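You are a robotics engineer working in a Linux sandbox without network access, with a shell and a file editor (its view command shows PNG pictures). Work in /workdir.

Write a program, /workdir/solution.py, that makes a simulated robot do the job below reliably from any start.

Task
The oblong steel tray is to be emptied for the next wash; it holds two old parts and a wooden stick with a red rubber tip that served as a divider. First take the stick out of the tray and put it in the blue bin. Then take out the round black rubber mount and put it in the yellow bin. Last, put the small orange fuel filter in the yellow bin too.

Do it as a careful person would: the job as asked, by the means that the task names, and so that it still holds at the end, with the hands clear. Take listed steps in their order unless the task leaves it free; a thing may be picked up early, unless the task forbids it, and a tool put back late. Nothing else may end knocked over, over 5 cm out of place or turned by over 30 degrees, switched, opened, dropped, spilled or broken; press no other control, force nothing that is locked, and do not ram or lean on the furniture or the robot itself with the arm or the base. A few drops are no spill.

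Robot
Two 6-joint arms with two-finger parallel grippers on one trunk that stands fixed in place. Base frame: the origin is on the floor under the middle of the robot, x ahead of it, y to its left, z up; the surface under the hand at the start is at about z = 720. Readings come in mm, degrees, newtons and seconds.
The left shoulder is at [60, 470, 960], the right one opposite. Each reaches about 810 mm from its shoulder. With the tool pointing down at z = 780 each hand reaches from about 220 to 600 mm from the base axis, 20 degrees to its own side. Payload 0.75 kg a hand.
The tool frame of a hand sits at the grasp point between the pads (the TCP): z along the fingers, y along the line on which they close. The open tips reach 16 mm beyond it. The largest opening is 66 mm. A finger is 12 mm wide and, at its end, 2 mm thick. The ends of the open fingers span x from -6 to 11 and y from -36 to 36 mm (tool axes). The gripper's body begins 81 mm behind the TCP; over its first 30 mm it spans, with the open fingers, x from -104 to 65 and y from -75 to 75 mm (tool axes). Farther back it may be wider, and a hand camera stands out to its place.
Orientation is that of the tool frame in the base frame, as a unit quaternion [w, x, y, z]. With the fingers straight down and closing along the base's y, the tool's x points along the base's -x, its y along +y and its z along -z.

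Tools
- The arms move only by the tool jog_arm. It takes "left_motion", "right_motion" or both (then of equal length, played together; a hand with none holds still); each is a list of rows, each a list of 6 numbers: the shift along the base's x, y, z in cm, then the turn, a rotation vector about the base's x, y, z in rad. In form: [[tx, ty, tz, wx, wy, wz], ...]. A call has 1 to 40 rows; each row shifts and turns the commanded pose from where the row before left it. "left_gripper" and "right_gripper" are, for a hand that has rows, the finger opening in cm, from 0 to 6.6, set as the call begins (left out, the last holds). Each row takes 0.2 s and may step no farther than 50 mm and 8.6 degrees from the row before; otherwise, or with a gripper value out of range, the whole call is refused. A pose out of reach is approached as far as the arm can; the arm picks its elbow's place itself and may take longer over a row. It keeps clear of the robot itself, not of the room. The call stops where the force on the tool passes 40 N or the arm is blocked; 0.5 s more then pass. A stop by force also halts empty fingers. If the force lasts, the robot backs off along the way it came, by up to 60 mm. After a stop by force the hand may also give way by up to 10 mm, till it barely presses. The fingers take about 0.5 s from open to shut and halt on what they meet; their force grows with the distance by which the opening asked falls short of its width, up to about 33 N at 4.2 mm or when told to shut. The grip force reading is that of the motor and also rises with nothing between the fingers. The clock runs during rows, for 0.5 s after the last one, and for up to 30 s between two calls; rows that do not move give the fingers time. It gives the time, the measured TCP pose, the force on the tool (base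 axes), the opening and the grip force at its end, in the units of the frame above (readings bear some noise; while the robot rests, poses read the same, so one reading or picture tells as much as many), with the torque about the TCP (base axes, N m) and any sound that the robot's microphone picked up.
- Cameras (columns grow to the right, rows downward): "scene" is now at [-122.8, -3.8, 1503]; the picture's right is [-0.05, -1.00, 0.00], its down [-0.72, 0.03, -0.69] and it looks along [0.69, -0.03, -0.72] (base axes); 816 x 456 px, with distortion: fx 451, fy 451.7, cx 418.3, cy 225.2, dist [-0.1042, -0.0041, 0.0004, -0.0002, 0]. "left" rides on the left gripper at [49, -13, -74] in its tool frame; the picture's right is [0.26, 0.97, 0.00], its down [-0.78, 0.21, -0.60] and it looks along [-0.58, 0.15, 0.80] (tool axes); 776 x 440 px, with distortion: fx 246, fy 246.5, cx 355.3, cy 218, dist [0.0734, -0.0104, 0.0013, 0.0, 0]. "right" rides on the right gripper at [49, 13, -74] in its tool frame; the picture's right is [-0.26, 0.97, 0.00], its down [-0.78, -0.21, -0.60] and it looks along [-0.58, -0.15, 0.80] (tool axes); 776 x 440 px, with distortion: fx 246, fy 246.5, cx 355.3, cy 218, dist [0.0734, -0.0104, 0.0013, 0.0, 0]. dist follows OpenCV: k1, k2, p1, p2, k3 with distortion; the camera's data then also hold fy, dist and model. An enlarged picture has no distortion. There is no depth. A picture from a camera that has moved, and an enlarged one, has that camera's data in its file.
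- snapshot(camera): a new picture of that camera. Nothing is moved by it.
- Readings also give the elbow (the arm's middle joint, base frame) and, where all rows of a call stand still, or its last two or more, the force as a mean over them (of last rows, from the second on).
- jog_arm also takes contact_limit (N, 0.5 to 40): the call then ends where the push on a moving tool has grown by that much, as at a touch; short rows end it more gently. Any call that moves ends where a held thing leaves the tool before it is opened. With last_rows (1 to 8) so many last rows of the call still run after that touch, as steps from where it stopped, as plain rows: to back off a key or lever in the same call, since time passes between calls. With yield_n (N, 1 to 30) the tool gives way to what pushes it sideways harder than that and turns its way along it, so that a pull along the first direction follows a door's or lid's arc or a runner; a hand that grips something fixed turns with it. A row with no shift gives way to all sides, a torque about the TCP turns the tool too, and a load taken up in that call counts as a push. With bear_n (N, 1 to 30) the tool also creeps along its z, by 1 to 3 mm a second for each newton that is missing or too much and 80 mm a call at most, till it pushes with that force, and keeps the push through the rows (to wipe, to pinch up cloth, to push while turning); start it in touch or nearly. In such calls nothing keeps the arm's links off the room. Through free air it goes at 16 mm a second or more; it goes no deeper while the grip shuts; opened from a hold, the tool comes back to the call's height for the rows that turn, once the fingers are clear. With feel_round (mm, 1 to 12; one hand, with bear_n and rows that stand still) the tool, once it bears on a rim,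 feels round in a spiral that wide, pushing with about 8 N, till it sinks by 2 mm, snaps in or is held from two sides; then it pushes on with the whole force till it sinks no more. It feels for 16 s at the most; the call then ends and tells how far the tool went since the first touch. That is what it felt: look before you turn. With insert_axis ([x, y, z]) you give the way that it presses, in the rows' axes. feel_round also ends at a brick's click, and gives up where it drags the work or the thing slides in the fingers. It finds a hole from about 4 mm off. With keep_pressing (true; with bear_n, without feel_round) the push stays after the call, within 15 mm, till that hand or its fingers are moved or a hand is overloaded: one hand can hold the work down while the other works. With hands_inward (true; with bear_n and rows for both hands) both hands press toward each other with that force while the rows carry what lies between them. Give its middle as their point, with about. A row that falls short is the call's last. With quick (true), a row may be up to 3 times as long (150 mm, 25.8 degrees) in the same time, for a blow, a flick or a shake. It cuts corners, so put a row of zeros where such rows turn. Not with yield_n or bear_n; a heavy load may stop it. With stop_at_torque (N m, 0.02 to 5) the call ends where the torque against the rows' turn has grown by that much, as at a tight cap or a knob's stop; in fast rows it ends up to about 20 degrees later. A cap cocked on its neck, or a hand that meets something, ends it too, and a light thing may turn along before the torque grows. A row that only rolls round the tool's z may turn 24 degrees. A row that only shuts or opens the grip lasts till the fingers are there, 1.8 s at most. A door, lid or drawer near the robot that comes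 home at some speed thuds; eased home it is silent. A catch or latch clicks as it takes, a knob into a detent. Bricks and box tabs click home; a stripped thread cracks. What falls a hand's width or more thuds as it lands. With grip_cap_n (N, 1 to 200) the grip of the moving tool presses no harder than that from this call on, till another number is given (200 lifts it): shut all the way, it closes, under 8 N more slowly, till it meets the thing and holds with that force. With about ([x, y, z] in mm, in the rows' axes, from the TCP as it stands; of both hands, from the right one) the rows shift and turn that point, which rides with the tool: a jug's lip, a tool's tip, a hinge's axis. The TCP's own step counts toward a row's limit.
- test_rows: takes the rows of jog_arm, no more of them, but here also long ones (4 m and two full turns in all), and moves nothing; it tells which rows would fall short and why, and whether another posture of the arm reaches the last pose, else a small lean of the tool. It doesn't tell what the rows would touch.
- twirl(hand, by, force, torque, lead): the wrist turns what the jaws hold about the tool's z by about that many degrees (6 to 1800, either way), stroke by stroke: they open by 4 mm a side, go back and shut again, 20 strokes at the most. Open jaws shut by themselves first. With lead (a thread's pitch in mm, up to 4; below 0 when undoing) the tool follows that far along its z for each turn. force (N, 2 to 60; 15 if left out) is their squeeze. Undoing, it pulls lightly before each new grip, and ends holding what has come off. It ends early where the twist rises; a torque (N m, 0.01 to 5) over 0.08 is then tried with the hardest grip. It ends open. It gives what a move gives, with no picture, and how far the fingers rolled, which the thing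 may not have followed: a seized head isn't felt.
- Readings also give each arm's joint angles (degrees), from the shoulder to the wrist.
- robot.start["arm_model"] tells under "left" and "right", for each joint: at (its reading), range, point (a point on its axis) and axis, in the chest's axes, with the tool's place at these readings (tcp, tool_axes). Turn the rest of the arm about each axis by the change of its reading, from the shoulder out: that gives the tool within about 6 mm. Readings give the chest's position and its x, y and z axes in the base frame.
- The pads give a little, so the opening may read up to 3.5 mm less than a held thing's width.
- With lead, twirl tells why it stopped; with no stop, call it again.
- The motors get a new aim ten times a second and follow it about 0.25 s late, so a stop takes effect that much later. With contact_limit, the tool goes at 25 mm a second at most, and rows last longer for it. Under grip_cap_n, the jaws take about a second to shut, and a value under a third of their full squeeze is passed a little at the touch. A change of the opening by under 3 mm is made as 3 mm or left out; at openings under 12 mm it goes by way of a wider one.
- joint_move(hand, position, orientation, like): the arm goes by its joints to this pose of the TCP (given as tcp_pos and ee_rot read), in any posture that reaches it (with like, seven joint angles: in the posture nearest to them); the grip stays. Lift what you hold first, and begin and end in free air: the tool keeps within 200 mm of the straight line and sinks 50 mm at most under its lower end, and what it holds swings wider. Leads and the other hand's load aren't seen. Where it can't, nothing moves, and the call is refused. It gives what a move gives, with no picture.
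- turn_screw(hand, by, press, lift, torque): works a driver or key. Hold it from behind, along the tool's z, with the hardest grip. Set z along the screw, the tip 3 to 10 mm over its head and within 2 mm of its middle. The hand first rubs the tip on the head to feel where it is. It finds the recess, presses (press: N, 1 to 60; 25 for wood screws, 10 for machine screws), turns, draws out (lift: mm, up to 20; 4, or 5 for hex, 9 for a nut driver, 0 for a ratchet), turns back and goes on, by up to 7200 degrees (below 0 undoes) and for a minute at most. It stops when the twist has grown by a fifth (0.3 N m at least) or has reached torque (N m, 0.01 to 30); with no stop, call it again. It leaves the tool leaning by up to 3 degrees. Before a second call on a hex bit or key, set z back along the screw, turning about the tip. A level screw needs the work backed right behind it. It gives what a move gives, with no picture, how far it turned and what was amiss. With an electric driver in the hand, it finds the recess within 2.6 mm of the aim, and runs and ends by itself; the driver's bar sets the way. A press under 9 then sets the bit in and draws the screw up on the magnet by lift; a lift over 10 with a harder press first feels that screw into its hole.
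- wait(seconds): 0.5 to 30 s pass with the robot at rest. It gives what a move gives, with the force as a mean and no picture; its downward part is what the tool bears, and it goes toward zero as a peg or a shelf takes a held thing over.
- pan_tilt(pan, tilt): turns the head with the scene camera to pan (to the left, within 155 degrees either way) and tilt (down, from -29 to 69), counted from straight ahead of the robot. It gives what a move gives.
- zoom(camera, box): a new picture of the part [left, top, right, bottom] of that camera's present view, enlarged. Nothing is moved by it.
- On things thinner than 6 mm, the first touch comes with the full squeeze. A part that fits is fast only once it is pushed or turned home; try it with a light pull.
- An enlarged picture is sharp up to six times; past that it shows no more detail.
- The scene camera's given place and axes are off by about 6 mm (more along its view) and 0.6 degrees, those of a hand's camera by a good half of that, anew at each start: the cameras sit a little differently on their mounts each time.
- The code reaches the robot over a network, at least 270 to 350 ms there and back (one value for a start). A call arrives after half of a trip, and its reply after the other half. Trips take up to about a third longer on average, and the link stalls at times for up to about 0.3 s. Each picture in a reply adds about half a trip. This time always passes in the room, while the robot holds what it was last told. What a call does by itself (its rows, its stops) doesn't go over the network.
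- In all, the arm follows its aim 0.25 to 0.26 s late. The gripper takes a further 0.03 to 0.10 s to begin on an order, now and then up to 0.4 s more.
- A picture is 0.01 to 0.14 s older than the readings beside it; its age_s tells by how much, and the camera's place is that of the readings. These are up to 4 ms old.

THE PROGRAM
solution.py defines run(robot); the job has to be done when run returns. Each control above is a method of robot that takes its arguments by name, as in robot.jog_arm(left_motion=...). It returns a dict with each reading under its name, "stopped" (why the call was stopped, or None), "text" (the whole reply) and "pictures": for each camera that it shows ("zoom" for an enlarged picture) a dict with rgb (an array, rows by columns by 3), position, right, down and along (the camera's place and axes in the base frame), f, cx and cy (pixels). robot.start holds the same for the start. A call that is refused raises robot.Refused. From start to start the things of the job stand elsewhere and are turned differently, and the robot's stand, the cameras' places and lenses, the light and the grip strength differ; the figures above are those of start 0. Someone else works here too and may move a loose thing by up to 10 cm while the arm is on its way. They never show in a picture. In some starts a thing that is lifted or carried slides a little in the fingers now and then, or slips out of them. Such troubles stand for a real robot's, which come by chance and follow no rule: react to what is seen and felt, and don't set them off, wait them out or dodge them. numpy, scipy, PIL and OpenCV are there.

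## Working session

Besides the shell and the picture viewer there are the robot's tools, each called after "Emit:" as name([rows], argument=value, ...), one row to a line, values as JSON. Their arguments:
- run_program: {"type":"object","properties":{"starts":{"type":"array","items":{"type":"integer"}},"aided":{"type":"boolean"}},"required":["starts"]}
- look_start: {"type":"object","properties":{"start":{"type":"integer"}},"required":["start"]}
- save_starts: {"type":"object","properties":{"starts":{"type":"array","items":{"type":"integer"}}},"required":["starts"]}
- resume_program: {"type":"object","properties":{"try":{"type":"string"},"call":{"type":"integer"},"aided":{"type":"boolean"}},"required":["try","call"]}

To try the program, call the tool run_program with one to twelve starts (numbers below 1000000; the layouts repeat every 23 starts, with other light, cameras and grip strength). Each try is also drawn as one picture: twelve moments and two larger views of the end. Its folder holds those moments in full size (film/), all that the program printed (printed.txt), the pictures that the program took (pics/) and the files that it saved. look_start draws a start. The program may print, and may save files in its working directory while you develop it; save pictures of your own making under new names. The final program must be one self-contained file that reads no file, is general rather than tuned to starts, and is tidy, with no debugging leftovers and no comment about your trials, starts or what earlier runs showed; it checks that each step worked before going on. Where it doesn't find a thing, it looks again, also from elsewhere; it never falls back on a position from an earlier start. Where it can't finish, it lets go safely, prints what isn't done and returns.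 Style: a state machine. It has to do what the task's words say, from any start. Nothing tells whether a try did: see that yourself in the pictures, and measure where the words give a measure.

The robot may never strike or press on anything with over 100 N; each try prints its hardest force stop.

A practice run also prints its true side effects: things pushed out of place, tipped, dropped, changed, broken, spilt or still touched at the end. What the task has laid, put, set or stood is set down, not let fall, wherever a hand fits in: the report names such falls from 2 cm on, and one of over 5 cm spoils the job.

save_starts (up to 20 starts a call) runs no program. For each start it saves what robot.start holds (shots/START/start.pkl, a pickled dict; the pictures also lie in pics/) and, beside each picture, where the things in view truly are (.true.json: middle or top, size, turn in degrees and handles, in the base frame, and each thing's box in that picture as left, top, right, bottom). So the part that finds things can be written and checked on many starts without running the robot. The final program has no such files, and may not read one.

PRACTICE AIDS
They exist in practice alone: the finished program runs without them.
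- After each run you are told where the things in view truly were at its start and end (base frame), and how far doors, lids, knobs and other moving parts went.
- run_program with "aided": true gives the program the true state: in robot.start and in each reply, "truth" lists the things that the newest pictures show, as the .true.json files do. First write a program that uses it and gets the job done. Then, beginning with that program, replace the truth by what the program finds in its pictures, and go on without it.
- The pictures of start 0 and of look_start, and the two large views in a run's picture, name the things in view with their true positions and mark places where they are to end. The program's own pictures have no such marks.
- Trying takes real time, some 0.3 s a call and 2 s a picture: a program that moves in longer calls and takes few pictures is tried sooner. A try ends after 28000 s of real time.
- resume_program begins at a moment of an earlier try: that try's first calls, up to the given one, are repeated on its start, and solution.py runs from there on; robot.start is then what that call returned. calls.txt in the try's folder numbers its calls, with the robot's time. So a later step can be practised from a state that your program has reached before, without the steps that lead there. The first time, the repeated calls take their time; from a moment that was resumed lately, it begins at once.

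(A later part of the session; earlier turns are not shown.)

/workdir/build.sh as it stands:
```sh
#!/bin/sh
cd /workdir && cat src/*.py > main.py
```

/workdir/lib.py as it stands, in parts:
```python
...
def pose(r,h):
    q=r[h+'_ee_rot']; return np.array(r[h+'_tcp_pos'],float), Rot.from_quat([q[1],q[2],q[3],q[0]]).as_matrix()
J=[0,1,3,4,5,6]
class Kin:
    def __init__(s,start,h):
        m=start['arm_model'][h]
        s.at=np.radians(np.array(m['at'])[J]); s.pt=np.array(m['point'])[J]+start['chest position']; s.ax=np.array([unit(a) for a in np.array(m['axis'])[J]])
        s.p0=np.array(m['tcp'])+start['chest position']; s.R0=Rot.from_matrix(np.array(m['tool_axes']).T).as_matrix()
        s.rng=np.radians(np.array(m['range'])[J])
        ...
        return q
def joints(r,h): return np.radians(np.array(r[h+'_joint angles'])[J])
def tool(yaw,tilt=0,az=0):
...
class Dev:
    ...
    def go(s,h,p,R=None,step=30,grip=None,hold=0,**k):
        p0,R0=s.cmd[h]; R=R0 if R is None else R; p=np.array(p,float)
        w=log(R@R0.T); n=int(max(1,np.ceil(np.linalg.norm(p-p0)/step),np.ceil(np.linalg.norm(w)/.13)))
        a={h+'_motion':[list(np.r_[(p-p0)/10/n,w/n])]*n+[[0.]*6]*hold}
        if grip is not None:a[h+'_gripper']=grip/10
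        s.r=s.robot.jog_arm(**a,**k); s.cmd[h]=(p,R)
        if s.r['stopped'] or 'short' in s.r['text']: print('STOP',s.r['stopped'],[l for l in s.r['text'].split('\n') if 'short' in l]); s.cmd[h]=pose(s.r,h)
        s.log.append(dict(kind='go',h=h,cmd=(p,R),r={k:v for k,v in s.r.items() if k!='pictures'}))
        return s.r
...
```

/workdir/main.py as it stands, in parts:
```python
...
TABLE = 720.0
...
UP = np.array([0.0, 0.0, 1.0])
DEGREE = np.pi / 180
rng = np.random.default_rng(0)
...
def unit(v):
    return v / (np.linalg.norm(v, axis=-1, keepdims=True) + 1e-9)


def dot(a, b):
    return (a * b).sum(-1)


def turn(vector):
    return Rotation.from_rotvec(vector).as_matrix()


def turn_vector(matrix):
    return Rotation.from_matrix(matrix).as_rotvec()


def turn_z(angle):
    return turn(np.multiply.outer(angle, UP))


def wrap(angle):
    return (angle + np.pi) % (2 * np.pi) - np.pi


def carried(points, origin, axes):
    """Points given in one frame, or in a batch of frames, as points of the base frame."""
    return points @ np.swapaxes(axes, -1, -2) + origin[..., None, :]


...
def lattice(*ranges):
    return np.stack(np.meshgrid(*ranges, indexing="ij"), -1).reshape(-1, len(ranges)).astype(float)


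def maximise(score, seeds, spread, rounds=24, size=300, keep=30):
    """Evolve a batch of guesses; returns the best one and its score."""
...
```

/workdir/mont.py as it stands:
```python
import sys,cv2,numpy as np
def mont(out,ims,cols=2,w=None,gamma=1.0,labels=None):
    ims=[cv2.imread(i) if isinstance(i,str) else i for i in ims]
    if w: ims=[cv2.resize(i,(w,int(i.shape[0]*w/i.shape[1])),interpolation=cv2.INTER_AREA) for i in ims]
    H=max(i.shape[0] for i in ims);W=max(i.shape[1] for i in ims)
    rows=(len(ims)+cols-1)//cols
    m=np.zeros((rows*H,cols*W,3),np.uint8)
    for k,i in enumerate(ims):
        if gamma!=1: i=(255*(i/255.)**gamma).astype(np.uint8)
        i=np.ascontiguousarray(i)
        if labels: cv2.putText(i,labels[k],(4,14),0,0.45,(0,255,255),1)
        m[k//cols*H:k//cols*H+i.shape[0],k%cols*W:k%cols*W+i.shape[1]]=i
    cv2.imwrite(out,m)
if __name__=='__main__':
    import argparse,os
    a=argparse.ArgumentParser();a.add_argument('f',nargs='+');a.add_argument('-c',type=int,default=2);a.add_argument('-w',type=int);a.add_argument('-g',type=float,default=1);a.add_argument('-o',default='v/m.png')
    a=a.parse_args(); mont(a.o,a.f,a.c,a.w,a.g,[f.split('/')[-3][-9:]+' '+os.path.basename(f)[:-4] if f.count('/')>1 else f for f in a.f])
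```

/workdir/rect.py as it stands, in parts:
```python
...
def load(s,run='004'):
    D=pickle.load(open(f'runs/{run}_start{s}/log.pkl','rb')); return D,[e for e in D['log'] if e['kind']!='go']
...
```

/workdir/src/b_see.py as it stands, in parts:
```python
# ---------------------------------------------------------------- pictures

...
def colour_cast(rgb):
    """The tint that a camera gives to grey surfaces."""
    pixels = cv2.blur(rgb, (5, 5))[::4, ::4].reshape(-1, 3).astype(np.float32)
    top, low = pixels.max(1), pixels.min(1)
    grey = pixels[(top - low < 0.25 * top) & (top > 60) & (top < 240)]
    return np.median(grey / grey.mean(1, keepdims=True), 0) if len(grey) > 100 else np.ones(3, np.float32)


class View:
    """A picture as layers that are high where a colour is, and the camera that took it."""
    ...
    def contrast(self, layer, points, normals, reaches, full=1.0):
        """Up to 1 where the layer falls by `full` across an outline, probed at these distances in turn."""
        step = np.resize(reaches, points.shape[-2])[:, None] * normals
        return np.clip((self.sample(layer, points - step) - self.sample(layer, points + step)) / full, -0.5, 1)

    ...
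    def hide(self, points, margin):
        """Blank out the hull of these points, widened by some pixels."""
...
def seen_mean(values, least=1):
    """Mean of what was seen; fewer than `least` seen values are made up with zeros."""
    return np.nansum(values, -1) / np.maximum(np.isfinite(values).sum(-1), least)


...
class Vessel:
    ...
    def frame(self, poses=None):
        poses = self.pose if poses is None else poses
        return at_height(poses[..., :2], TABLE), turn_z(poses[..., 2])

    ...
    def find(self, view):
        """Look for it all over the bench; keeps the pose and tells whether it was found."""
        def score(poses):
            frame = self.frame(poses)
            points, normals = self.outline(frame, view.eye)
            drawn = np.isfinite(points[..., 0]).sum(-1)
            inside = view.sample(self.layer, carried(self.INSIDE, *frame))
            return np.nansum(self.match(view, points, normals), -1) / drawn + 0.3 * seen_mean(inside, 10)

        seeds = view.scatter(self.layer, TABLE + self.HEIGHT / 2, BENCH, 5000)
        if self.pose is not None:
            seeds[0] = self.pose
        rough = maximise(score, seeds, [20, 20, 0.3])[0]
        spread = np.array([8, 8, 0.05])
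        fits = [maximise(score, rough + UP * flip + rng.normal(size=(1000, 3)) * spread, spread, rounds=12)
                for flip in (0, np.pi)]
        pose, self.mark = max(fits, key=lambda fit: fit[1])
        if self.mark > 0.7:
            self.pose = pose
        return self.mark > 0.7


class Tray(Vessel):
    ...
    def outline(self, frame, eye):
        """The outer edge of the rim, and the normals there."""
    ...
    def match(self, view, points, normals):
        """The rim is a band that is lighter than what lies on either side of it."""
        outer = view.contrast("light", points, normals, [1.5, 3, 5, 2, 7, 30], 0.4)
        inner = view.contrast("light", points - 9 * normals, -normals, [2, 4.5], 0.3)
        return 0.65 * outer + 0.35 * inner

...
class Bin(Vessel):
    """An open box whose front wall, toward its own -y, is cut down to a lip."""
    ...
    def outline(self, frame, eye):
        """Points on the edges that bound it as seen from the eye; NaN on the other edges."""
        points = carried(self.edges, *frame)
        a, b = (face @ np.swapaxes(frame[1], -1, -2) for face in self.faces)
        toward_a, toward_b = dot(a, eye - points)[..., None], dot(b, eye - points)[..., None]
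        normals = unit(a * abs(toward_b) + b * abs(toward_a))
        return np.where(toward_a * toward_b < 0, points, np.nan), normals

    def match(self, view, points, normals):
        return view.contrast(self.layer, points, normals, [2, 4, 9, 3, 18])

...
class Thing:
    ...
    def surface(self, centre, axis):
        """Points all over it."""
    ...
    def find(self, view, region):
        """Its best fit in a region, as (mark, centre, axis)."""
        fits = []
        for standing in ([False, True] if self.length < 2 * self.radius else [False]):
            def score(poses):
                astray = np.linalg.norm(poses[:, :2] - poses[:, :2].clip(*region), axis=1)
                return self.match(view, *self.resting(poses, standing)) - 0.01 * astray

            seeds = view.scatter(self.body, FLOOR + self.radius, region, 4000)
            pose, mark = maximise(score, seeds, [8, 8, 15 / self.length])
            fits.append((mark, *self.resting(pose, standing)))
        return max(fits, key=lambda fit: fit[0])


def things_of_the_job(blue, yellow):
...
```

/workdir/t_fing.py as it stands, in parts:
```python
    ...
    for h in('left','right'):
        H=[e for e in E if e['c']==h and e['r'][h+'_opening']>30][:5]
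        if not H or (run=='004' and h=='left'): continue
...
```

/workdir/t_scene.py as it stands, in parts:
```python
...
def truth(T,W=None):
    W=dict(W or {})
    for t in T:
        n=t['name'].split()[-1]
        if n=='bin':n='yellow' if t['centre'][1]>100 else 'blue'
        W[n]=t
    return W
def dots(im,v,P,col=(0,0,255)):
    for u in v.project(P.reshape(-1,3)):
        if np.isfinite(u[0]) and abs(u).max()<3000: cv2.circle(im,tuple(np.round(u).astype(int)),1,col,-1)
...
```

```bash
cd /workdir && cat fric.py; python3 fric.py 2>&1 | tail -30; python3 - <<'E'
import pickle
d=pickle.load(open('/workdir/shots/0/start.pkl','rb'))
import numpy as np
np.set_printoptions(precision=2,suppress=True)
for h in('left','right'):
    m=d['arm_model'][h]
    for k in m: print(h,k,np.array(m[k]).tolist() if k!='axis' else np.round(m[k],2).tolist())
E
```

```text
from lib import *
import glob
rows=[]
for f in sorted(glob.glob('runs/004_*/log.pkl')):
    D=pickle.load(open(f,'rb')); K={h:Kin(D['start'],h) for h in('left','right')}; prev={h:joints(D['start'],h) for h in K}
    for e in D['log']:
        if e['kind']!='go':continue
        h=e['h'];r=e['r'];q=K[h].ik(*pose(r,h),joints(r,h));qc=K[h].ik(*e['cmd'],q); Jm=K[h].fk(q)[2]
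        tau=Jm.T@np.r_[np.array(r[h+'_contact_force'])/1000,r[h+'_ft_torque']]
        rows.append((f[-9:-8],h,np.degrees(q-prev[h]),np.degrees(qc-q),tau,np.linalg.norm(pose(r,h)[0][:2]-K[h].pt[1][:2]))); prev[h]=q
np.set_printoptions(precision=2,suppress=True,linewidth=200)
for r in rows[:16]: print(r[0],r[1][0],'dq',np.round(r[2]).astype(int),'e',r[3],'tau',r[4],int(r[5]))
dq=np.array([r[2] for r in rows]);E=np.array([r[3] for r in rows]);T=np.array([r[4] for r in rows])
im=np.full((600,1500,3),255,np.uint8)
for j in range(6):
    ox,oy=250+500*(j%3),150+300*(j//3); s=130/abs(T[:,j]).max()
    cv2.line(im,(ox-240,oy),(ox+240,oy),(0,0,0));cv2.line(im,(ox,oy-140),(ox,oy+140),(0,0,0))
    for k in(-2,-1,1,2):cv2.line(im,(ox+100*k,oy-4),(ox+100*k,oy+4),(0,0,0))
    cv2.putText(im,f'j{j+1} taumax {abs(T[:,j]).max():.2f}',(ox-240,oy-130),0,.5,(0,0,0))
    for a,b,c,r in zip(E[:,j],T[:,j],dq[:,j],rows): cv2.circle(im,(int(ox+100*a),int(oy-s*b)),3,(0,0,255) if c>.3 else (255,0,0) if c<-.3 else (0,160,0),-1 if r[1]=='left' else 1)
cv2.imwrite('v/m.png',im)
0 r dq [-65 -53  49   0   3 -65] e [ 0.62 -0.65  1.61 -0.69 -1.01  0.74] tau [ 0.04 -0.13 -3.64  0.01 -2.45  0.03] 172
0 l dq [-43 -41  36   1   4 -43] e [-0.32 -0.99  1.37 -0.45 -0.63 -0.27] tau [ 0.06  0.06 -3.55  0.06 -2.52  0.02] 174
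0 l dq [ 11  46 -30   0 -16  -6] e [ 0.44  0.44 -0.27 -0.69 -0.41  0.36] tau [-0.54  0.68  4.43 -0.2   2.91  0.04] 413
0 l dq [  0   3   9   0 -12   0] e [ 0.48  0.85 -0.1  -0.74 -0.3   0.67] tau [ 0.14 -2.5  -1.78  0.13  0.24  0.03] 414
0 l dq [ 37  26 -41  -1  14  55] e [ 0.01  0.79 -1.29  0.    0.67  0.13] tau [-0.35  2.51  6.09 -0.08  4.34 -0.01] 539
0 l dq [ 0  3  6  0 -9  0] e [-0.01  0.78 -0.61  0.    0.31 -0.01] tau [ 0.3  -2.63 -1.94  0.15 -0.26 -0.01] 541
0 l dq [ 0  4  3  0 -7  0] e [ 0.04  0.89 -0.92  0.    0.52  0.04] tau [ 0.14 -2.64 -1.19  0.08  0.34  0.01] 540
0 l dq [ 0  3  2  0 -4  0] e [ 0.03  1.34 -1.61  0.    0.76  0.03] tau [-0.16 -2.92 -2.15  0.01 -0.36  0.03] 539
0 l dq [ 0 -4 -4  0 10  0] e [-0.04 -1.68 -1.76 -0.02  1.18 -0.04] tau [-0.13  4.42  1.9  -0.04 -0.64 -0.03] 533
0 l dq [  2   5 -22   0   4 -43] e [ 0.38  1.44 -3.16 -0.4   1.77 -0.1 ] tau [-0.3   3.38  6.65 -0.18  5.46 -0.  ] 605
0 l dq [ 0  2  5  0 -7  0] e [ 0.29  0.89 -1.26 -0.64  0.51  0.18] tau [-0.09 -3.29 -2.06 -0.08 -0.26  0.01] 606
0 l dq [ 0  3  3  0 -5  0] e [ 0.32  0.85 -1.35 -0.72  0.54  0.29] tau [-0.03 -3.09 -2.11 -0.09 -0.45 -0.02] 606
0 l dq [  0  -1 -25   0  26   0] e [ 0.22  1.29 -3.03 -0.78  1.56  0.34] tau [-0.38  2.77  4.77 -0.14  4.99 -0.03] 607
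0 l dq [-51 -90  93   0   7  -6] e [ 0.47 -0.65  1.01 -1.04 -0.43  0.55] tau [-0.04  0.15 -2.94  0.1  -2.19  0.02] 173
0 r dq [ 47  36 -16   1 -18 -41] e [ 0.69  0.59  0.32 -1.26 -1.96  0.45] tau [-0.17  0.29  3.83 -0.19  2.51  0.01] 354
0 r dq [  0   4   8   0 -12   0] e [ 0.51  0.73  1.24 -1.22 -2.67  0.68] tau [ 0.03 -1.97 -1.79 -0.04  0.21 -0.01] 357
left at [40.28, 6.11, 0.0, 79.96, -0.07, 94.4, 40.28]
left range [[-175.0, 175.0], [-104.0, 70.0], [0.0, 0.0], [2.0, 178.0], [-175.0, 175.0], [-105.0, 126.0], [-175.0, 175.0]]
left point [[60.0, 470.0, -48.0], [60.0, 470.0, 0.0], [60.0, 470.0, 0.0], [129.5, 411.1, 292.0], [281.7, 282.1, 305.7], [357.8, 217.6, 312.5], [357.3, 218.2, 207.8]]
left axis [[0.0, 0.0, -1.0], [0.65, 0.76, 0.0], [0.0, 0.0, 0.0], [0.65, 0.76, 0.0], [-0.76, 0.64, -0.07], [0.65, 0.76, 0.0], [0.01, -0.01, 1.0]]
left slides [False, False, False, False, False, False, False]
left tcp [356.8, 218.8, 112.8]
left tool_axes [[-1.0, -0.0009, 0.0047], [-0.0009, 1.0, 0.0063], [-0.0047, 0.0063, -1.0]]
right at [60.6, 17.51, 0.0, 66.82, 0.21, 96.31, 60.54]
right range [[-175.0, 175.0], [-104.0, 70.0], [0.0, 0.0], [2.0, 178.0], [-175.0, 175.0], [-105.0, 126.0], [-175.0, 175.0]]
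right point [[60.0, -470.0, -48.1], [60.0, -470.0, 0.0], [60.0, -470.0, 0.0], [132.2, -341.9, 268.2], [229.9, -168.5, 287.9], [278.8, -81.8, 297.8], [277.9, -82.6, 193.1]]
right axis [[0.0, 0.0, 1.0], [-0.87, 0.49, 0.0], [0.0, 0.0, 0.0], [-0.87, 0.49, 0.0], [0.49, 0.87, 0.1], [-0.87, 0.49, 0.0], [-0.01, -0.01, -1.0]]
right slides [False, False, False, False, False, False, False]
right tcp [277.1, -83.4, 98.1]
right tool_axes [[-1.0, -0.0006, 0.0078], [-0.0006, 1.0, -0.008], [-0.0078, -0.008, -0.9999]]
```

```bash
cd /workdir && python3 - <<'E'
p='/workdir/src/b_see.py'; s=open(p).read()
s=s.replace('''        spread = np.array([8, 8, 0.05])
        fits = [maximise(score, rough + UP * flip + rng.normal(size=(1000, 3)) * spread, spread, rounds=12)
                for flip in (0, np.pi)]
        pose, self.mark = max(fits, key=lambda fit: fit[1])
        if self.mark > 0.7:
            self.pose = pose
        return self.mark > 0.7
''','''        spread = np.array([12, 12, 0.06])
        fits = [maximise(score, rough + UP * flip + rng.normal(size=(1000, 3)) * spread, spread / 2, rounds=14)
                for flip in np.arange(4) * np.pi]
        pose, self.mark = max(fits, key=lambda fit: fit[1])
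        if self.mark > 0.6:
            self.pose = pose
        return self.mark > 0.6
''')
s=s.replace('''        for standing in ([False, True] if self.length < 2 * self.radius else [False]):''','''        for standing in ([False, True] if self.length < 2 * self.radius else [False]):''')
open(p,'w').write(s)
E
cat > src/c_arm.py <<'E'
# ---------------------------------------------------------------- the arms

WIDEST = 66.0
TIP = 16.0                        # fingertips beyond the TCP
WRIST = 200.0                     # wrist behind the TCP
REACH = 592.0                     # shoulder to wrist
TWIST = 165 * DEGREE              # of the hand against the arm
HOVER = TABLE + Bin.HEIGHT + 35   # what is above this clears everything that stands here

HAND_BODY = np.vstack([
    lattice(np.linspace(-25, 28, 5), np.linspace(-75, 75, 13), [-81]),       # rail
    lattice([-25, 28], [-75, 75], [-107]),
    lattice([42, 53, 65], np.linspace(-25, 25, 5), [-68]),                   # camera
    lattice(np.linspace(-108, -38, 7), [-25, -8, 8, 25], [-103]),            # motor
    lattice([-108, 65], [-25, 25], [-145]),
])


def finger_points(opening):
    """Points around both fingers in tool axes, for one opening or a batch of them."""
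    z, x, outer, side = lattice([16, 6, -6, -20, -36, -53], [-1, 1], [0, 1], [-1, 1]).T
    back = (TIP - z) / 69
    y = side * (np.asarray(opening)[..., None] / 2 + outer * (2 + 23 * back))
    return np.stack(np.broadcast_arrays(x * (6 + 19 * back), y, z), -1)


def finger_edges(opening, eye):
    """Points on the outline of the fingertips and the normals there, in tool axes."""
    points, normals = [], []
    for side in (1, -1):
        corners = np.array([[-19, 4.7, -30], [-3, 0, 16], [7, 0.5, 16], [12.4, 12, -10], [0, 4, -5]])
        corners = (corners + [0, opening / 2, 0]) * [1, side, 1]
        for a, b, count in zip(corners[:3], corners[1:4], (14, 6, 14)):
            line = np.linspace(a, b, count + 2)[1:-1]
            normal = unit(np.cross(b - a, line - eye))
            points.append(line)
            normals.append(normal * np.sign(dot(normal, line - corners[4]))[:, None])
    return np.vstack(points), np.vstack(normals)


def hand_axes(yaw, roll=0.0, pitch=0.0):
    """Tool axes with the fingers down and the camera looking toward `yaw`, rolled and pitched from there."""
    ahead, across = np.eye(3)[:2]
    lean = turn(np.multiply.outer(roll, ahead)) @ turn(np.multiply.outer(pitch, across))
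    return turn_z(yaw) @ lean @ np.diag([-1.0, 1.0, -1.0])


class Setback(Exception):
    """A step did not work out; the job backs off and takes stock."""


class Arm:
    """Moves in true poses: it makes up for the errors of its readings and the slack of its joints."""

    JOINTS = [0, 1, 3, 4, 5, 6]
    SLACK = np.array([0.17, 1.15, 0.28, 0.22, 0.33, 0.25]) * DEGREE
    SAG = np.array([0, -0.45, 0, 0, 0, 0]) * DEGREE
    LENS_SHIFTS = lattice(*[np.arange(-8, 8.1)] * 3)

    def __init__(self, robot, side):
        self.robot, self.side = robot, side
        model, chest = robot.start["arm_model"][side], np.array(robot.start["chest position"])
        self.home = np.array(model["at"])[self.JOINTS] * DEGREE
        self.pivots = np.array(model["point"])[self.JOINTS] + chest
        self.spindles = unit(np.array(model["axis"])[self.JOINTS])
        self.home_pose = np.array(model["tcp"]) + chest, turn(turn_vector(np.array(model["tool_axes"]).T))
        self.shoulder = self.pivots[1]
        self.cast = colour_cast(robot.start["pictures"][side]["rgb"])
        self.lead = np.zeros(6)                          # how far the motors' aims are into the slack
        self.shift, self.skew = np.zeros(3), np.eye(3)   # from the read pose to the true one
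        self.sighted_at = None
        self.lens_marks = -0.002 * (self.LENS_SHIFTS ** 2).sum(1)
        self.load = None                                 # (thing, centre, axis) in tool axes
        self.take(robot.start)

    def take(self, reply):
        w, x, y, z = reply[self.side + "_ee_rot"]
        self.read = np.array(reply[self.side + "_tcp_pos"], float), Rotation.from_quat([x, y, z, w]).as_matrix()
        self.opening = reply[self.side + "_opening"]
        self.joints = self.solve(*self.read, np.array(reply[self.side + "_joint angles"])[self.JOINTS] * DEGREE)

    @property
    def pose(self):
        return self.read[0] + self.shift, self.skew @ self.read[1]

    def forward(self, joints):
        """TCP, tool axes and Jacobian at these joint angles."""
        axes, origin, pivots, spindles = np.eye(3), np.zeros(3), [], []
        for pivot, spindle, angle in zip(self.pivots, self.spindles, joints - self.home):
            pivots.append(axes @ pivot + origin)
            spindles.append(axes @ spindle)
            axes = axes @ turn(spindle * angle)
            origin = pivots[-1] - axes @ pivot
        tcp = axes @ self.home_pose[0] + origin
        return tcp, axes @ self.home_pose[1], np.hstack([np.cross(spindles, tcp - pivots), spindles]).T

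    def bearing(self, tcp, axes):
        """For read poses: the distance and azimuth of the wrist from the shoulder, and the hand's twist."""
        arm = tcp - WRIST * axes[..., 2] - self.shoulder
        azimuth = np.arctan2(arm[..., 1], arm[..., 0])
        return np.linalg.norm(arm, axis=-1), azimuth, wrap(np.arctan2(-axes[..., 1, 0], -axes[..., 0, 0]) - azimuth)

    def solve(self, tcp, axes, joints=None):
        """Joint angles for a read pose, with the elbow up and the wrist unflipped."""
        if joints is None:
            (_, azimuth, twist), (_, azimuth0, twist0) = self.bearing(tcp, axes), self.bearing(*self.home_pose)
            joints = self.home.copy()
            joints[[0, 5]] += np.sign(self.spindles[[0, 5], 2]) * [azimuth - azimuth0, twist - twist0]
        for _ in range(40):
            here, here_axes, jacobian = self.forward(joints)
            error = np.r_[tcp - here, turn_vector(axes @ here_axes.T)]
            change = np.linalg.lstsq(jacobian, error, rcond=None)[0]
            joints = joints + change * min(1, 0.2 / (abs(change).max() + 1e-12))
            if abs(change).max() < 1e-6:
                break
        return joints

    def strain(self, tcp, axes):
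        """What a batch of true poses costs this arm in reach, twist and lean."""
        distance, _, twist = self.bearing(tcp - self.shift, self.skew.T @ axes)
        lean = np.arccos(np.clip(-axes[..., 2, 2], -1, 1)) / DEGREE
        return (0.002 * np.maximum(distance - 540, 0) ** 2 + 3 * np.maximum(distance - REACH + 6, 0)
                + np.maximum(250 - distance, 0) + 0.5 * abs(twist) + 200 * np.maximum(abs(twist) - TWIST + 0.15, 0)
                + 0.01 * lean ** 2)

    def jog(self, rows, **options):
        try:
            reply = self.robot.jog_arm(**{self.side + "_motion": np.array(rows).tolist()}, **options)
        except self.robot.Refused as refusal:
            raise Setback(f"a move was refused ({refusal})") from refusal
        self.take(reply)
        return reply

    def stroke(self, tcp, axes, speed):
        """One straight move toward a true pose, or as near to it as the arm reaches; speed is in mm a row."""
        tcp, axes = tcp - self.shift, self.skew.T @ axes
        arm = tcp - WRIST * axes[:, 2] - self.shoulder
        tcp = tcp - unit(arm * [1, 1, 0]) * max(np.linalg.norm(arm) - REACH, 0)
        goal = self.solve(tcp, axes)
        gap = goal - self.joints
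        lead = self.SLACK * np.clip(gap / (0.12 * DEGREE), -1, 1)
        first, last = self.joints + lead + self.SAG, goal + lead + self.SAG
        start, end = self.forward(first)[0], self.forward(last)[0]
        count = int(np.clip(1.5 * max(np.linalg.norm(end - start) / speed, abs(gap).max() / 0.11) + 1, 1, 38))
        path = [self.forward(self.joints + self.lead + self.SAG)[:2]]
        for t in np.linspace(0, 1, count + 1):
            t = t * t * (3 - 2 * t) if count < 38 else t
            path.append((start + t * (end - start), self.forward(first + t * gap)[1]))
        reply = self.jog([np.r_[(b[0] - a[0]) / 10, turn_vector(b[1] @ a[1].T)] for a, b in zip(path, path[1:])])
        self.lead = np.clip(goal + lead - self.joints, -self.SLACK, self.SLACK)
        if reply["stopped"]:
            self.lead = np.zeros(6)
            raise Setback(f"the {self.side} arm was stopped ({reply['stopped']})")
        return np.linalg.norm(tcp - self.read[0])

    def move(self, tcp, axes, speed=30, within=6.0):
        for _ in range(3):
            if self.stroke(tcp, axes, speed) < within:
                return

    def touch_down(self, tcp, axes, beyond):
        """Sink onto a pose and up to `beyond` mm past it in short steps, till something stops the hand."""
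        for _ in range(12):
            height = self.pose[0][2]
            step = min(5.0, height - tcp[2] + beyond)
            if step < 1.5:
                return
            self.stroke(np.r_[tcp[:2], height - step], axes, 5)
            if height - self.pose[0][2] < 0.3 * step and height < tcp[2] + 8:
                return

    def set_fingers(self, opening):
        self.jog(np.zeros((4, 6)), **{self.side + "_gripper": opening / 10})

    def held(self):
        """Points all over the load, in tool axes."""
        return self.load[0].surface(*self.load[1:]) if self.load else np.zeros((0, 3))

    def raised(self, tcp, axes, level=HOVER):
        """The TCP straight above this one at which the fingers and the load are over a level."""
        lowest = carried(np.vstack([finger_points(self.opening), self.held()]), tcp, axes)[:, 2].min()
        return tcp + UP * max(level - lowest, 0)

    def rise(self):
        tcp, axes = self.pose
        if self.raised(tcp, axes)[2] > tcp[2] + 10:
            self.move(self.raised(tcp, axes), axes, speed=20, within=12)

    def park(self):
        """Stand aside, out of the scene camera's way and the other arm's."""
        spot = self.shoulder + [190, 0, 110]
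        if np.linalg.norm(self.pose[0] - spot) > 60:
            self.rise()
            self.move(spot, hand_axes(0.0), speed=40, within=30)

    def look(self, vessels):
        """A picture from the hand, which also tells where the camera sits and where the hand truly is."""
        view = View(self.robot.snapshot(camera=self.side)["pictures"][self.side], self.cast)
        tcp, axes = self.read
        if not self.load and self.opening > 25:
            points, normals = finger_edges(self.opening, (view.eye - tcp) @ axes)
            shifted = carried(points - self.LENS_SHIFTS[:, None], tcp, axes)
            self.lens_marks += seen_mean(view.contrast("dark", shifted, normals @ axes.T, [0.5, 0.9, 1.5], 0.8))
        weights = np.exp((self.lens_marks - self.lens_marks.max()) / 0.03)
        view.eye = view.eye + axes @ (weights @ self.LENS_SHIFTS) / weights.sum()
        for side in (1, -1):
            finger = np.array([[-3, 0, 16], [7, 1, 16], [-27, 7, -55], [14, 18, -20], [30, 40, -40], [-10, 40, -75]])
            view.hide(carried((finger + [0, self.opening / 2, 0]) * [1, side, 1], tcp, axes), 4)
        view.move(self.read, self.pose)
        self.sight(view, vessels)
        return view

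    def sight(self, view, vessels):
        """Correct the hand's pose, and the view with it, till the vessels' outlines fit the picture."""
        tcp, axes = before = self.pose
        if self.sighted_at is None:
            doubt = np.repeat([9.0, 3.5 * DEGREE], 3)
        else:
            travel = min(np.linalg.norm(tcp - self.sighted_at[0]) / 250
                         + np.linalg.norm(turn_vector(axes @ self.sighted_at[1].T)) / 2, 1)
            doubt = np.repeat([2.5 + 5 * travel, (0.6 + 1.0 * travel) * DEGREE], 3)
        landmarks = []
        for vessel in vessels:
            points, normals = vessel.outline(vessel.frame(), view.eye)
            drawn = np.isfinite(points[:, 0])
            landmarks.append((vessel, points[drawn] - tcp, normals[drawn]))

        def score(errors):
            turns = turn(errors[:, 3:])
            marks = [vessel.match(view, (points - errors[:, None, :3]) @ turns + tcp, normals @ turns)
                     for vessel, points, normals in landmarks]
            return np.nansum(np.hstack(marks), 1) - 0.7 * ((errors / doubt) ** 2).sum(1)

        fits = [maximise(score, rng.normal(size=(2000, 6)) * doubt, doubt / 2, rounds=30)
                for _ in range(4 if self.sighted_at is None else 2)]
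        error, self.mark = max(fits, key=lambda fit: fit[1])
        if self.mark > 15:
            self.shift, self.skew = self.shift + error[:3], turn(error[3:]) @ self.skew
            self.sighted_at = self.pose
            view.move(before, self.pose)


E
./build.sh
cat > t_hand.py <<'E'
from t_scene import *
from rect import load
class Fake:
    def __init__(s,start): s.start=start
    def snapshot(s,camera): return {'pictures':{camera:s.pic}}
out=[]; show=[int(a) for a in sys.argv[1:]]
for s in(0,1,2,3,7,8):
    D,E=load(s); W=truth(D['start']['truth']); cast=M.colour_cast(E[0]['pic']['rgb']); rb=Fake(D['start'])
    V=[M.Tray(),M.Bin('blue'),M.Bin('yellow')]; v=M.View(E[0]['pic'],cast); [b.find(v) for b in V]
    T=M.things_of_the_job(*V[1:]); z=M.View(E[1]['pic'],cast); reg=V[0].pose[:2]+np.array([[-150,-100],[150,100]]); t0=time.time()
    line=''
    for t in T:
        m,t.centre,t.axis=t.find(z,reg); line+=f"{t.name[-5:]} {m:.2f} {t.centre[:2]-W[t.name.split()[-1]]['centre'][:2]-V[0].pose[:2]+W['tray']['centre'][:2]} {t.axis} "
    print(s,line,'%.1fs'%(time.time()-t0))
    A={h:M.Arm(rb,h) for h in('left','right')}
    for e in E:
        if e['c']=='scene' or e['tag'] in('yellow','blue'):continue
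        a=A[e['c']]; a.take(e['r']); rb.pic=e['pic']; t0=time.time(); v=a.look(V); dt=time.time()-t0
        im=v.rgb[...,::-1].copy(); im[np.isnan(v.layers['light'])]+=np.uint8([60,0,0]); line=''
        for b in V: dots(im,v,b.outline(b.frame(),v.eye)[0])
        for t in T:
            m,c,ax=t.find(v,t.centre[:2]+np.array([[-110],[110]])); line+=f" {m:.2f} {(c-t.centre)[:2].round().astype(int)}{'^' if ax[2]>.5 else ''}"
            dots(im,v,t.outline(c[None],ax[None],v.eye)[0],(0,255,0))
        print('  ',e['c'][0],e['tag'],int(a.pose[0][2]),'%.0f'%a.mark,a.shift.round().astype(int),np.degrees(M.turn_vector(a.skew)),line)
        if s in show: out.append(im)
mont('v/m.png',out,3,w=640,gamma=.7)
E
python3 t_hand.py 8
```

```text
0 stick 1.12 [-2.  -1.7] [1. 0. 0.] mount 0.96 [-3.3 -1.1] [0. 0. 1.] ilter 0.97 [-1.4 -1.8] [1. 0. 0.]  0.4s
   l stick 923 77 [-4  7  3] [0.2 2.6 3.1]  1.07 [0 1] 0.94 [3 2]^ 0.99 [-2  0]
   l stick 867 69 [-6  8  4] [-0.1  2.1  2.9]  1.08 [-4  1] 0.98 [-3  0]^ 0.99 [-4  1]
   l stick 816 57 [-5  8  3] [-0.   1.9  2.9]  1.09 [-4  1] 0.98 [-15   2] 0.77 [-1  1]
   l stick 781 47 [-4 10  1] [0.2 1.9 3.1]  1.11 [-4  2] 0.82 [-71  32] 0.59 [21 58]
   l mount 899 76 [-4 12  2] [-0.7  2.1  2.6]  0.99 [1 2] 0.94 [1 1]^ 0.16 [56 57]
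   l mount 852 59 [-2 12  0] [-0.7  2.   2.6]  0.99 [1 2] 0.92 [-1  3]^ 0.18 [55 58]
   l mount 811 39 [-1 13  0] [-0.7  2.2  3.3]  1.00 [-1  2] 0.87 [-2  3]^ 0.22 [50 57]
   r tray 933 108 [-4 16  1] [ 0.7 -5.3  3.9]  0.84 [1 2] 0.96 [3 0]^ 0.67 [0 1]
   r tray 858 90 [-2 17  1] [ 0.5 -5.2  4.8]  0.95 [5 2] 0.65 [-23  -8] 0.82 [2 1]
   r tray 815 65 [-2 17  0] [ 0.7 -5.1  4.5]  1.01 [5 0] 0.55 [98 96] 0.88 [2 2]
1 stick 1.12 [-2.3 -1.7] [ 1. -0.  0.] mount 1.00 [-1.3 -0.4] [0. 0. 1.] ilter 0.96 [-0.8 -0.8] [1. 0. 0.]  0.4s
   l stick 919 89 [-15  -9   2] [-1.6 -2.8 -3.6]  1.08 [0 1] 0.96 [ 0 -1]^ 0.98 [-2 -1]
   l stick 861 70 [-15 -11   0] [-1.2 -3.1 -3.3]  1.09 [0 3] 1.00 [1 2]^ 1.00 [2 0]
   l stick 813 55 [-17 -14   1] [-0.5 -3.1 -3.3]  1.11 [0 2] 0.95 [-2  3]^ 1.00 [0 0]
   l stick 777 44 [-17 -15   0] [-0.6 -3.4 -2.9]  1.11 [1 1] 0.83 [-85  62] 1.00 [ 2 -1]
   l mount 893 69 [-13 -16  -2] [ 0.6 -3.4 -3.1]  0.93 [2 0] 0.95 [1 0]^ 0.09 [86 53]
   l mount 848 55 [-14 -16  -2] [ 0.4 -4.  -3.4]  0.99 [ 2 -1] 0.99 [3 0]^ 0.08 [81 53]
   l mount 809 35 [-16 -16  -1] [ 0.5 -4.  -3.5]  0.99 [ 1 -1] 0.99 [ 0 -1]^ 0.11 [74 53]
   r tray 925 111 [-11   1  -5] [-4.  -4.2  4.3]  1.02 [2 2] 1.00 [1 0]^ 0.88 [1 1]
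   r tray 855 108 [-15   2  -4] [-4.4 -4.4  4.7]  1.08 [2 1] 1.00 [1 0]^ 0.95 [0 3]
   r tray 813 92 [-16   1  -4] [-4.3 -4.5  5.1]  1.11 [1 0] 0.86 [-22  -5] 0.97 [0 3]
2 stick 1.12 [-2.1 -1.6] [ 1. -0.  0.] mount 1.00 [-0.4 -0.7] [0. 0. 1.] ilter 0.97 [-0.8 -0.5] [1. 0. 0.]  0.4s
   l stick 914 85 [ 0  1 -5] [-0.7 -1.4  1.3]  1.10 [2 1] 0.99 [1 1]^ 0.39 [ 7 -2]
   l stick 855 67 [ 1  1 -4] [-0.7 -1.2  1.6]  1.08 [2 2] 1.00 [2 2]^ 0.91 [5 0]
   l stick 811 53 [ 0  1 -3] [-1.  -1.3  1.7]  1.13 [0 2] 0.98 [-1  6]^ 0.76 [ 8 -1]
   l stick 776 41 [ 0  1 -1] [-1.2 -1.1  1.8]  1.14 [0 2] 0.83 [-74  41] 0.71 [ 9 -1]
   l mount 871 61 [-6  0  0] [-0.3 -1.9  0.5]  0.94 [0 2] 0.98 [-4  2]^ 0.11 [93 55]
   l mount 846 54 [-5 -1 -1] [-0.4 -2.   0.6]  0.91 [2 1] 0.98 [-2  1]^ 0.10 [90 54]
   l mount 810 38 [-6 -1 -1] [-0.2 -2.   0.4]  1.00 [-2  2] 0.99 [-5  1]^ 0.10 [77 56]
   r tray 926 108 [-9  8 -2] [ 2.7  0.5 -1.8]  0.89 [0 0] 0.94 [-6  0]^ 0.75 [-2  1]
   r tray 863 90 [-7  8  1] [ 2.6  0.7 -2.2]  1.04 [1 0] 0.62 [-22 -25] 0.88 [-1  1]
   r tray 814 81 [-6  7  1] [ 2.9  0.9 -2.5]  1.09 [0 0] 0.49 [-105  -91] 0.93 [3 1]
3 stick 1.12 [-1.8 -1.6] [ 1. -0.  0.] mount 0.99 [-3.2 -1.8] [0. 0. 1.] ilter 0.95 [-2.3 -1.1] [ 1. -0.  0.]  0.3s
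   l stick 918 75 [-9 -1  3] [-1.9  1.8  5.4]  0.99 [1 0] 0.93 [2 1]^ 0.93 [1 0]
   l stick 864 60 [-12  -1   3] [-1.9  1.3  5.6]  1.02 [-1  0] 0.93 [-2  1]^ 0.97 [-2  0]
   l stick 819 52 [-14  -3   8] [-2.   1.   5.8]  1.06 [-2  1] 0.84 [29 15]^ 0.96 [0 0]
   l stick 785 50 [-15  -5   9] [-1.6  1.1  6. ]  1.08 [-3  0] 0.89 [-77  43] 0.82 [0 0]
   l mount 898 57 [-14  -1   2] [-2.   0.9  5.8]  0.91 [2 0] 0.88 [28 13]^ 0.00 [  -1 -105]
   l mount 852 44 [-13  -1   1] [-2.1  1.   5.4]  0.95 [2 0] 0.95 [28 12]^ 0.01 [57 47]
   l mount 813 31 [-15   0   2] [-2.3  1.   5.2]  0.98 [-1  1] 0.98 [25 13]^ 0.06 [51 57]
   r tray 942 122 [-14   2   5] [ 4.8  5.7 -3.9]  0.87 [4 0] 0.57 [26 13] 0.65 [0 1]
   r tray 869 101 [-13   3   6] [ 5.1  5.6 -5.2]  0.97 [4 0] 0.79 [18 14] 0.80 [2 0]
   r tray 821 87 [-13   3   7] [ 5.3  5.5 -6.1]  1.01 [4 0] 0.83 [56 19]^ 0.90 [3 0]
7 stick 1.10 [-4.  -1.2] [ 1. -0.  0.] mount 1.00 [-3.8 -2.5] [0. 0. 1.] ilter 1.00 [-6.4 -2.2] [ 1. -0.  0.]  0.3s
   l stick 921 87 [4 1 3] [-1.9  0.5  2.9]  1.09 [0 1] 1.00 [-1  1]^ 0.79 [6 1]
   l stick 864 72 [6 1 3] [-1.6  0.5  2.7]  1.10 [-1  0] 1.00 [-1  1]^ 0.98 [2 2]
   l stick 816 56 [7 2 3] [-1.8  0.8  3.2]  1.13 [0 1] 0.93 [-1  3]^ 0.67 [8 1]
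   l stick 781 52 [6 3 2] [-1.6  0.6  3.3]  1.13 [-2  0] 0.81 [-74  45] 0.52 [27 57]
   l mount 874 69 [9 7 3] [-3.1  1.4  2.7]  0.98 [2 2] 0.97 [2 3]^ 0.09 [85 58]
   l mount 847 58 [11  7  2] [-3.1  1.5  2.7]  0.99 [3 1] 0.93 [2 3]^ 0.09 [88 59]
   l mount 815 34 [9 9 3] [-3.2  1.7  3.1]  1.00 [-1  3] 0.98 [-1  5]^ 0.10 [77 60]
   r tray 928 117 [9 2 1] [ 1.1 -1.  -0.5]  0.85 [2 0] 1.00 [3 1]^ 0.69 [4 2]
   r tray 861 96 [8 2 0] [ 1.4 -1.2 -0.3]  0.99 [4 0] 0.75 [-21  -9] 0.81 [5 0]
   r tray 811 79 [ 8  3 -1] [ 1.5 -1.4 -0.2]  1.07 [ 1 -1] 0.41 [ -4 104] 0.86 [5 0]
8 stick 1.11 [-1.6 -1.1] [ 1. -0.  0.] mount 0.96 [-3.3 -1.7] [0. 0. 1.] ilter 0.98 [-2.6 -1.1] [1. 0. 0.]  0.3s
   l stick 915 78 [-5 11 -3] [ 4.2 -1.9 -1.1]  1.05 [0 0] 0.92 [2 1]^ 0.27 [13 -2]
   l stick 856 66 [-3 13 -4] [ 4.1 -1.8 -1.3]  1.07 [0 0] 0.96 [-53  -8] 0.58 [ 7 -2]
   l stick 812 52 [-7 12 -3] [ 4.3 -2.2 -1.4]  1.09 [-3  0] 0.81 [-13   6] 0.68 [ 7 -1]
   l stick 776 46 [-9 11 -2] [ 4.3 -2.  -1.6]  1.11 [-4 -1] 0.86 [-80  63] 0.82 [ 4 -2]
   l mount 876 61 [-8 11 -5] [ 4.2 -2.5 -1.2]  0.89 [0 1] 0.95 [1 2]^ 0.02 [83 55]
   l mount 838 53 [-10  10  -6] [ 4.2 -2.9 -2. ]  0.97 [0 0] 0.96 [1 2]^ 0.05 [80 56]
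   l mount 806 39 [-8  8 -7] [ 4.2 -2.9 -2.2]  1.00 [ 0 -2] 0.97 [1 1]^ 0.11 [74 54]
   r tray 926 130 [-7  8 -3] [-1.8 -0.2 -2.1]  0.74 [1 0] 0.97 [ 1 -2]^ 0.60 [0 0]
   r tray 860 104 [-6  9 -2] [-1.9  0.  -2.1]  0.93 [1 0] 0.89 [-9  3] 0.76 [1 2]
   r tray 812 90 [-7  8 -1] [-1.8  0.1 -1.9]  1.04 [ 2 -1] 0.54 [ 96 111] 0.83 [3 0]
```

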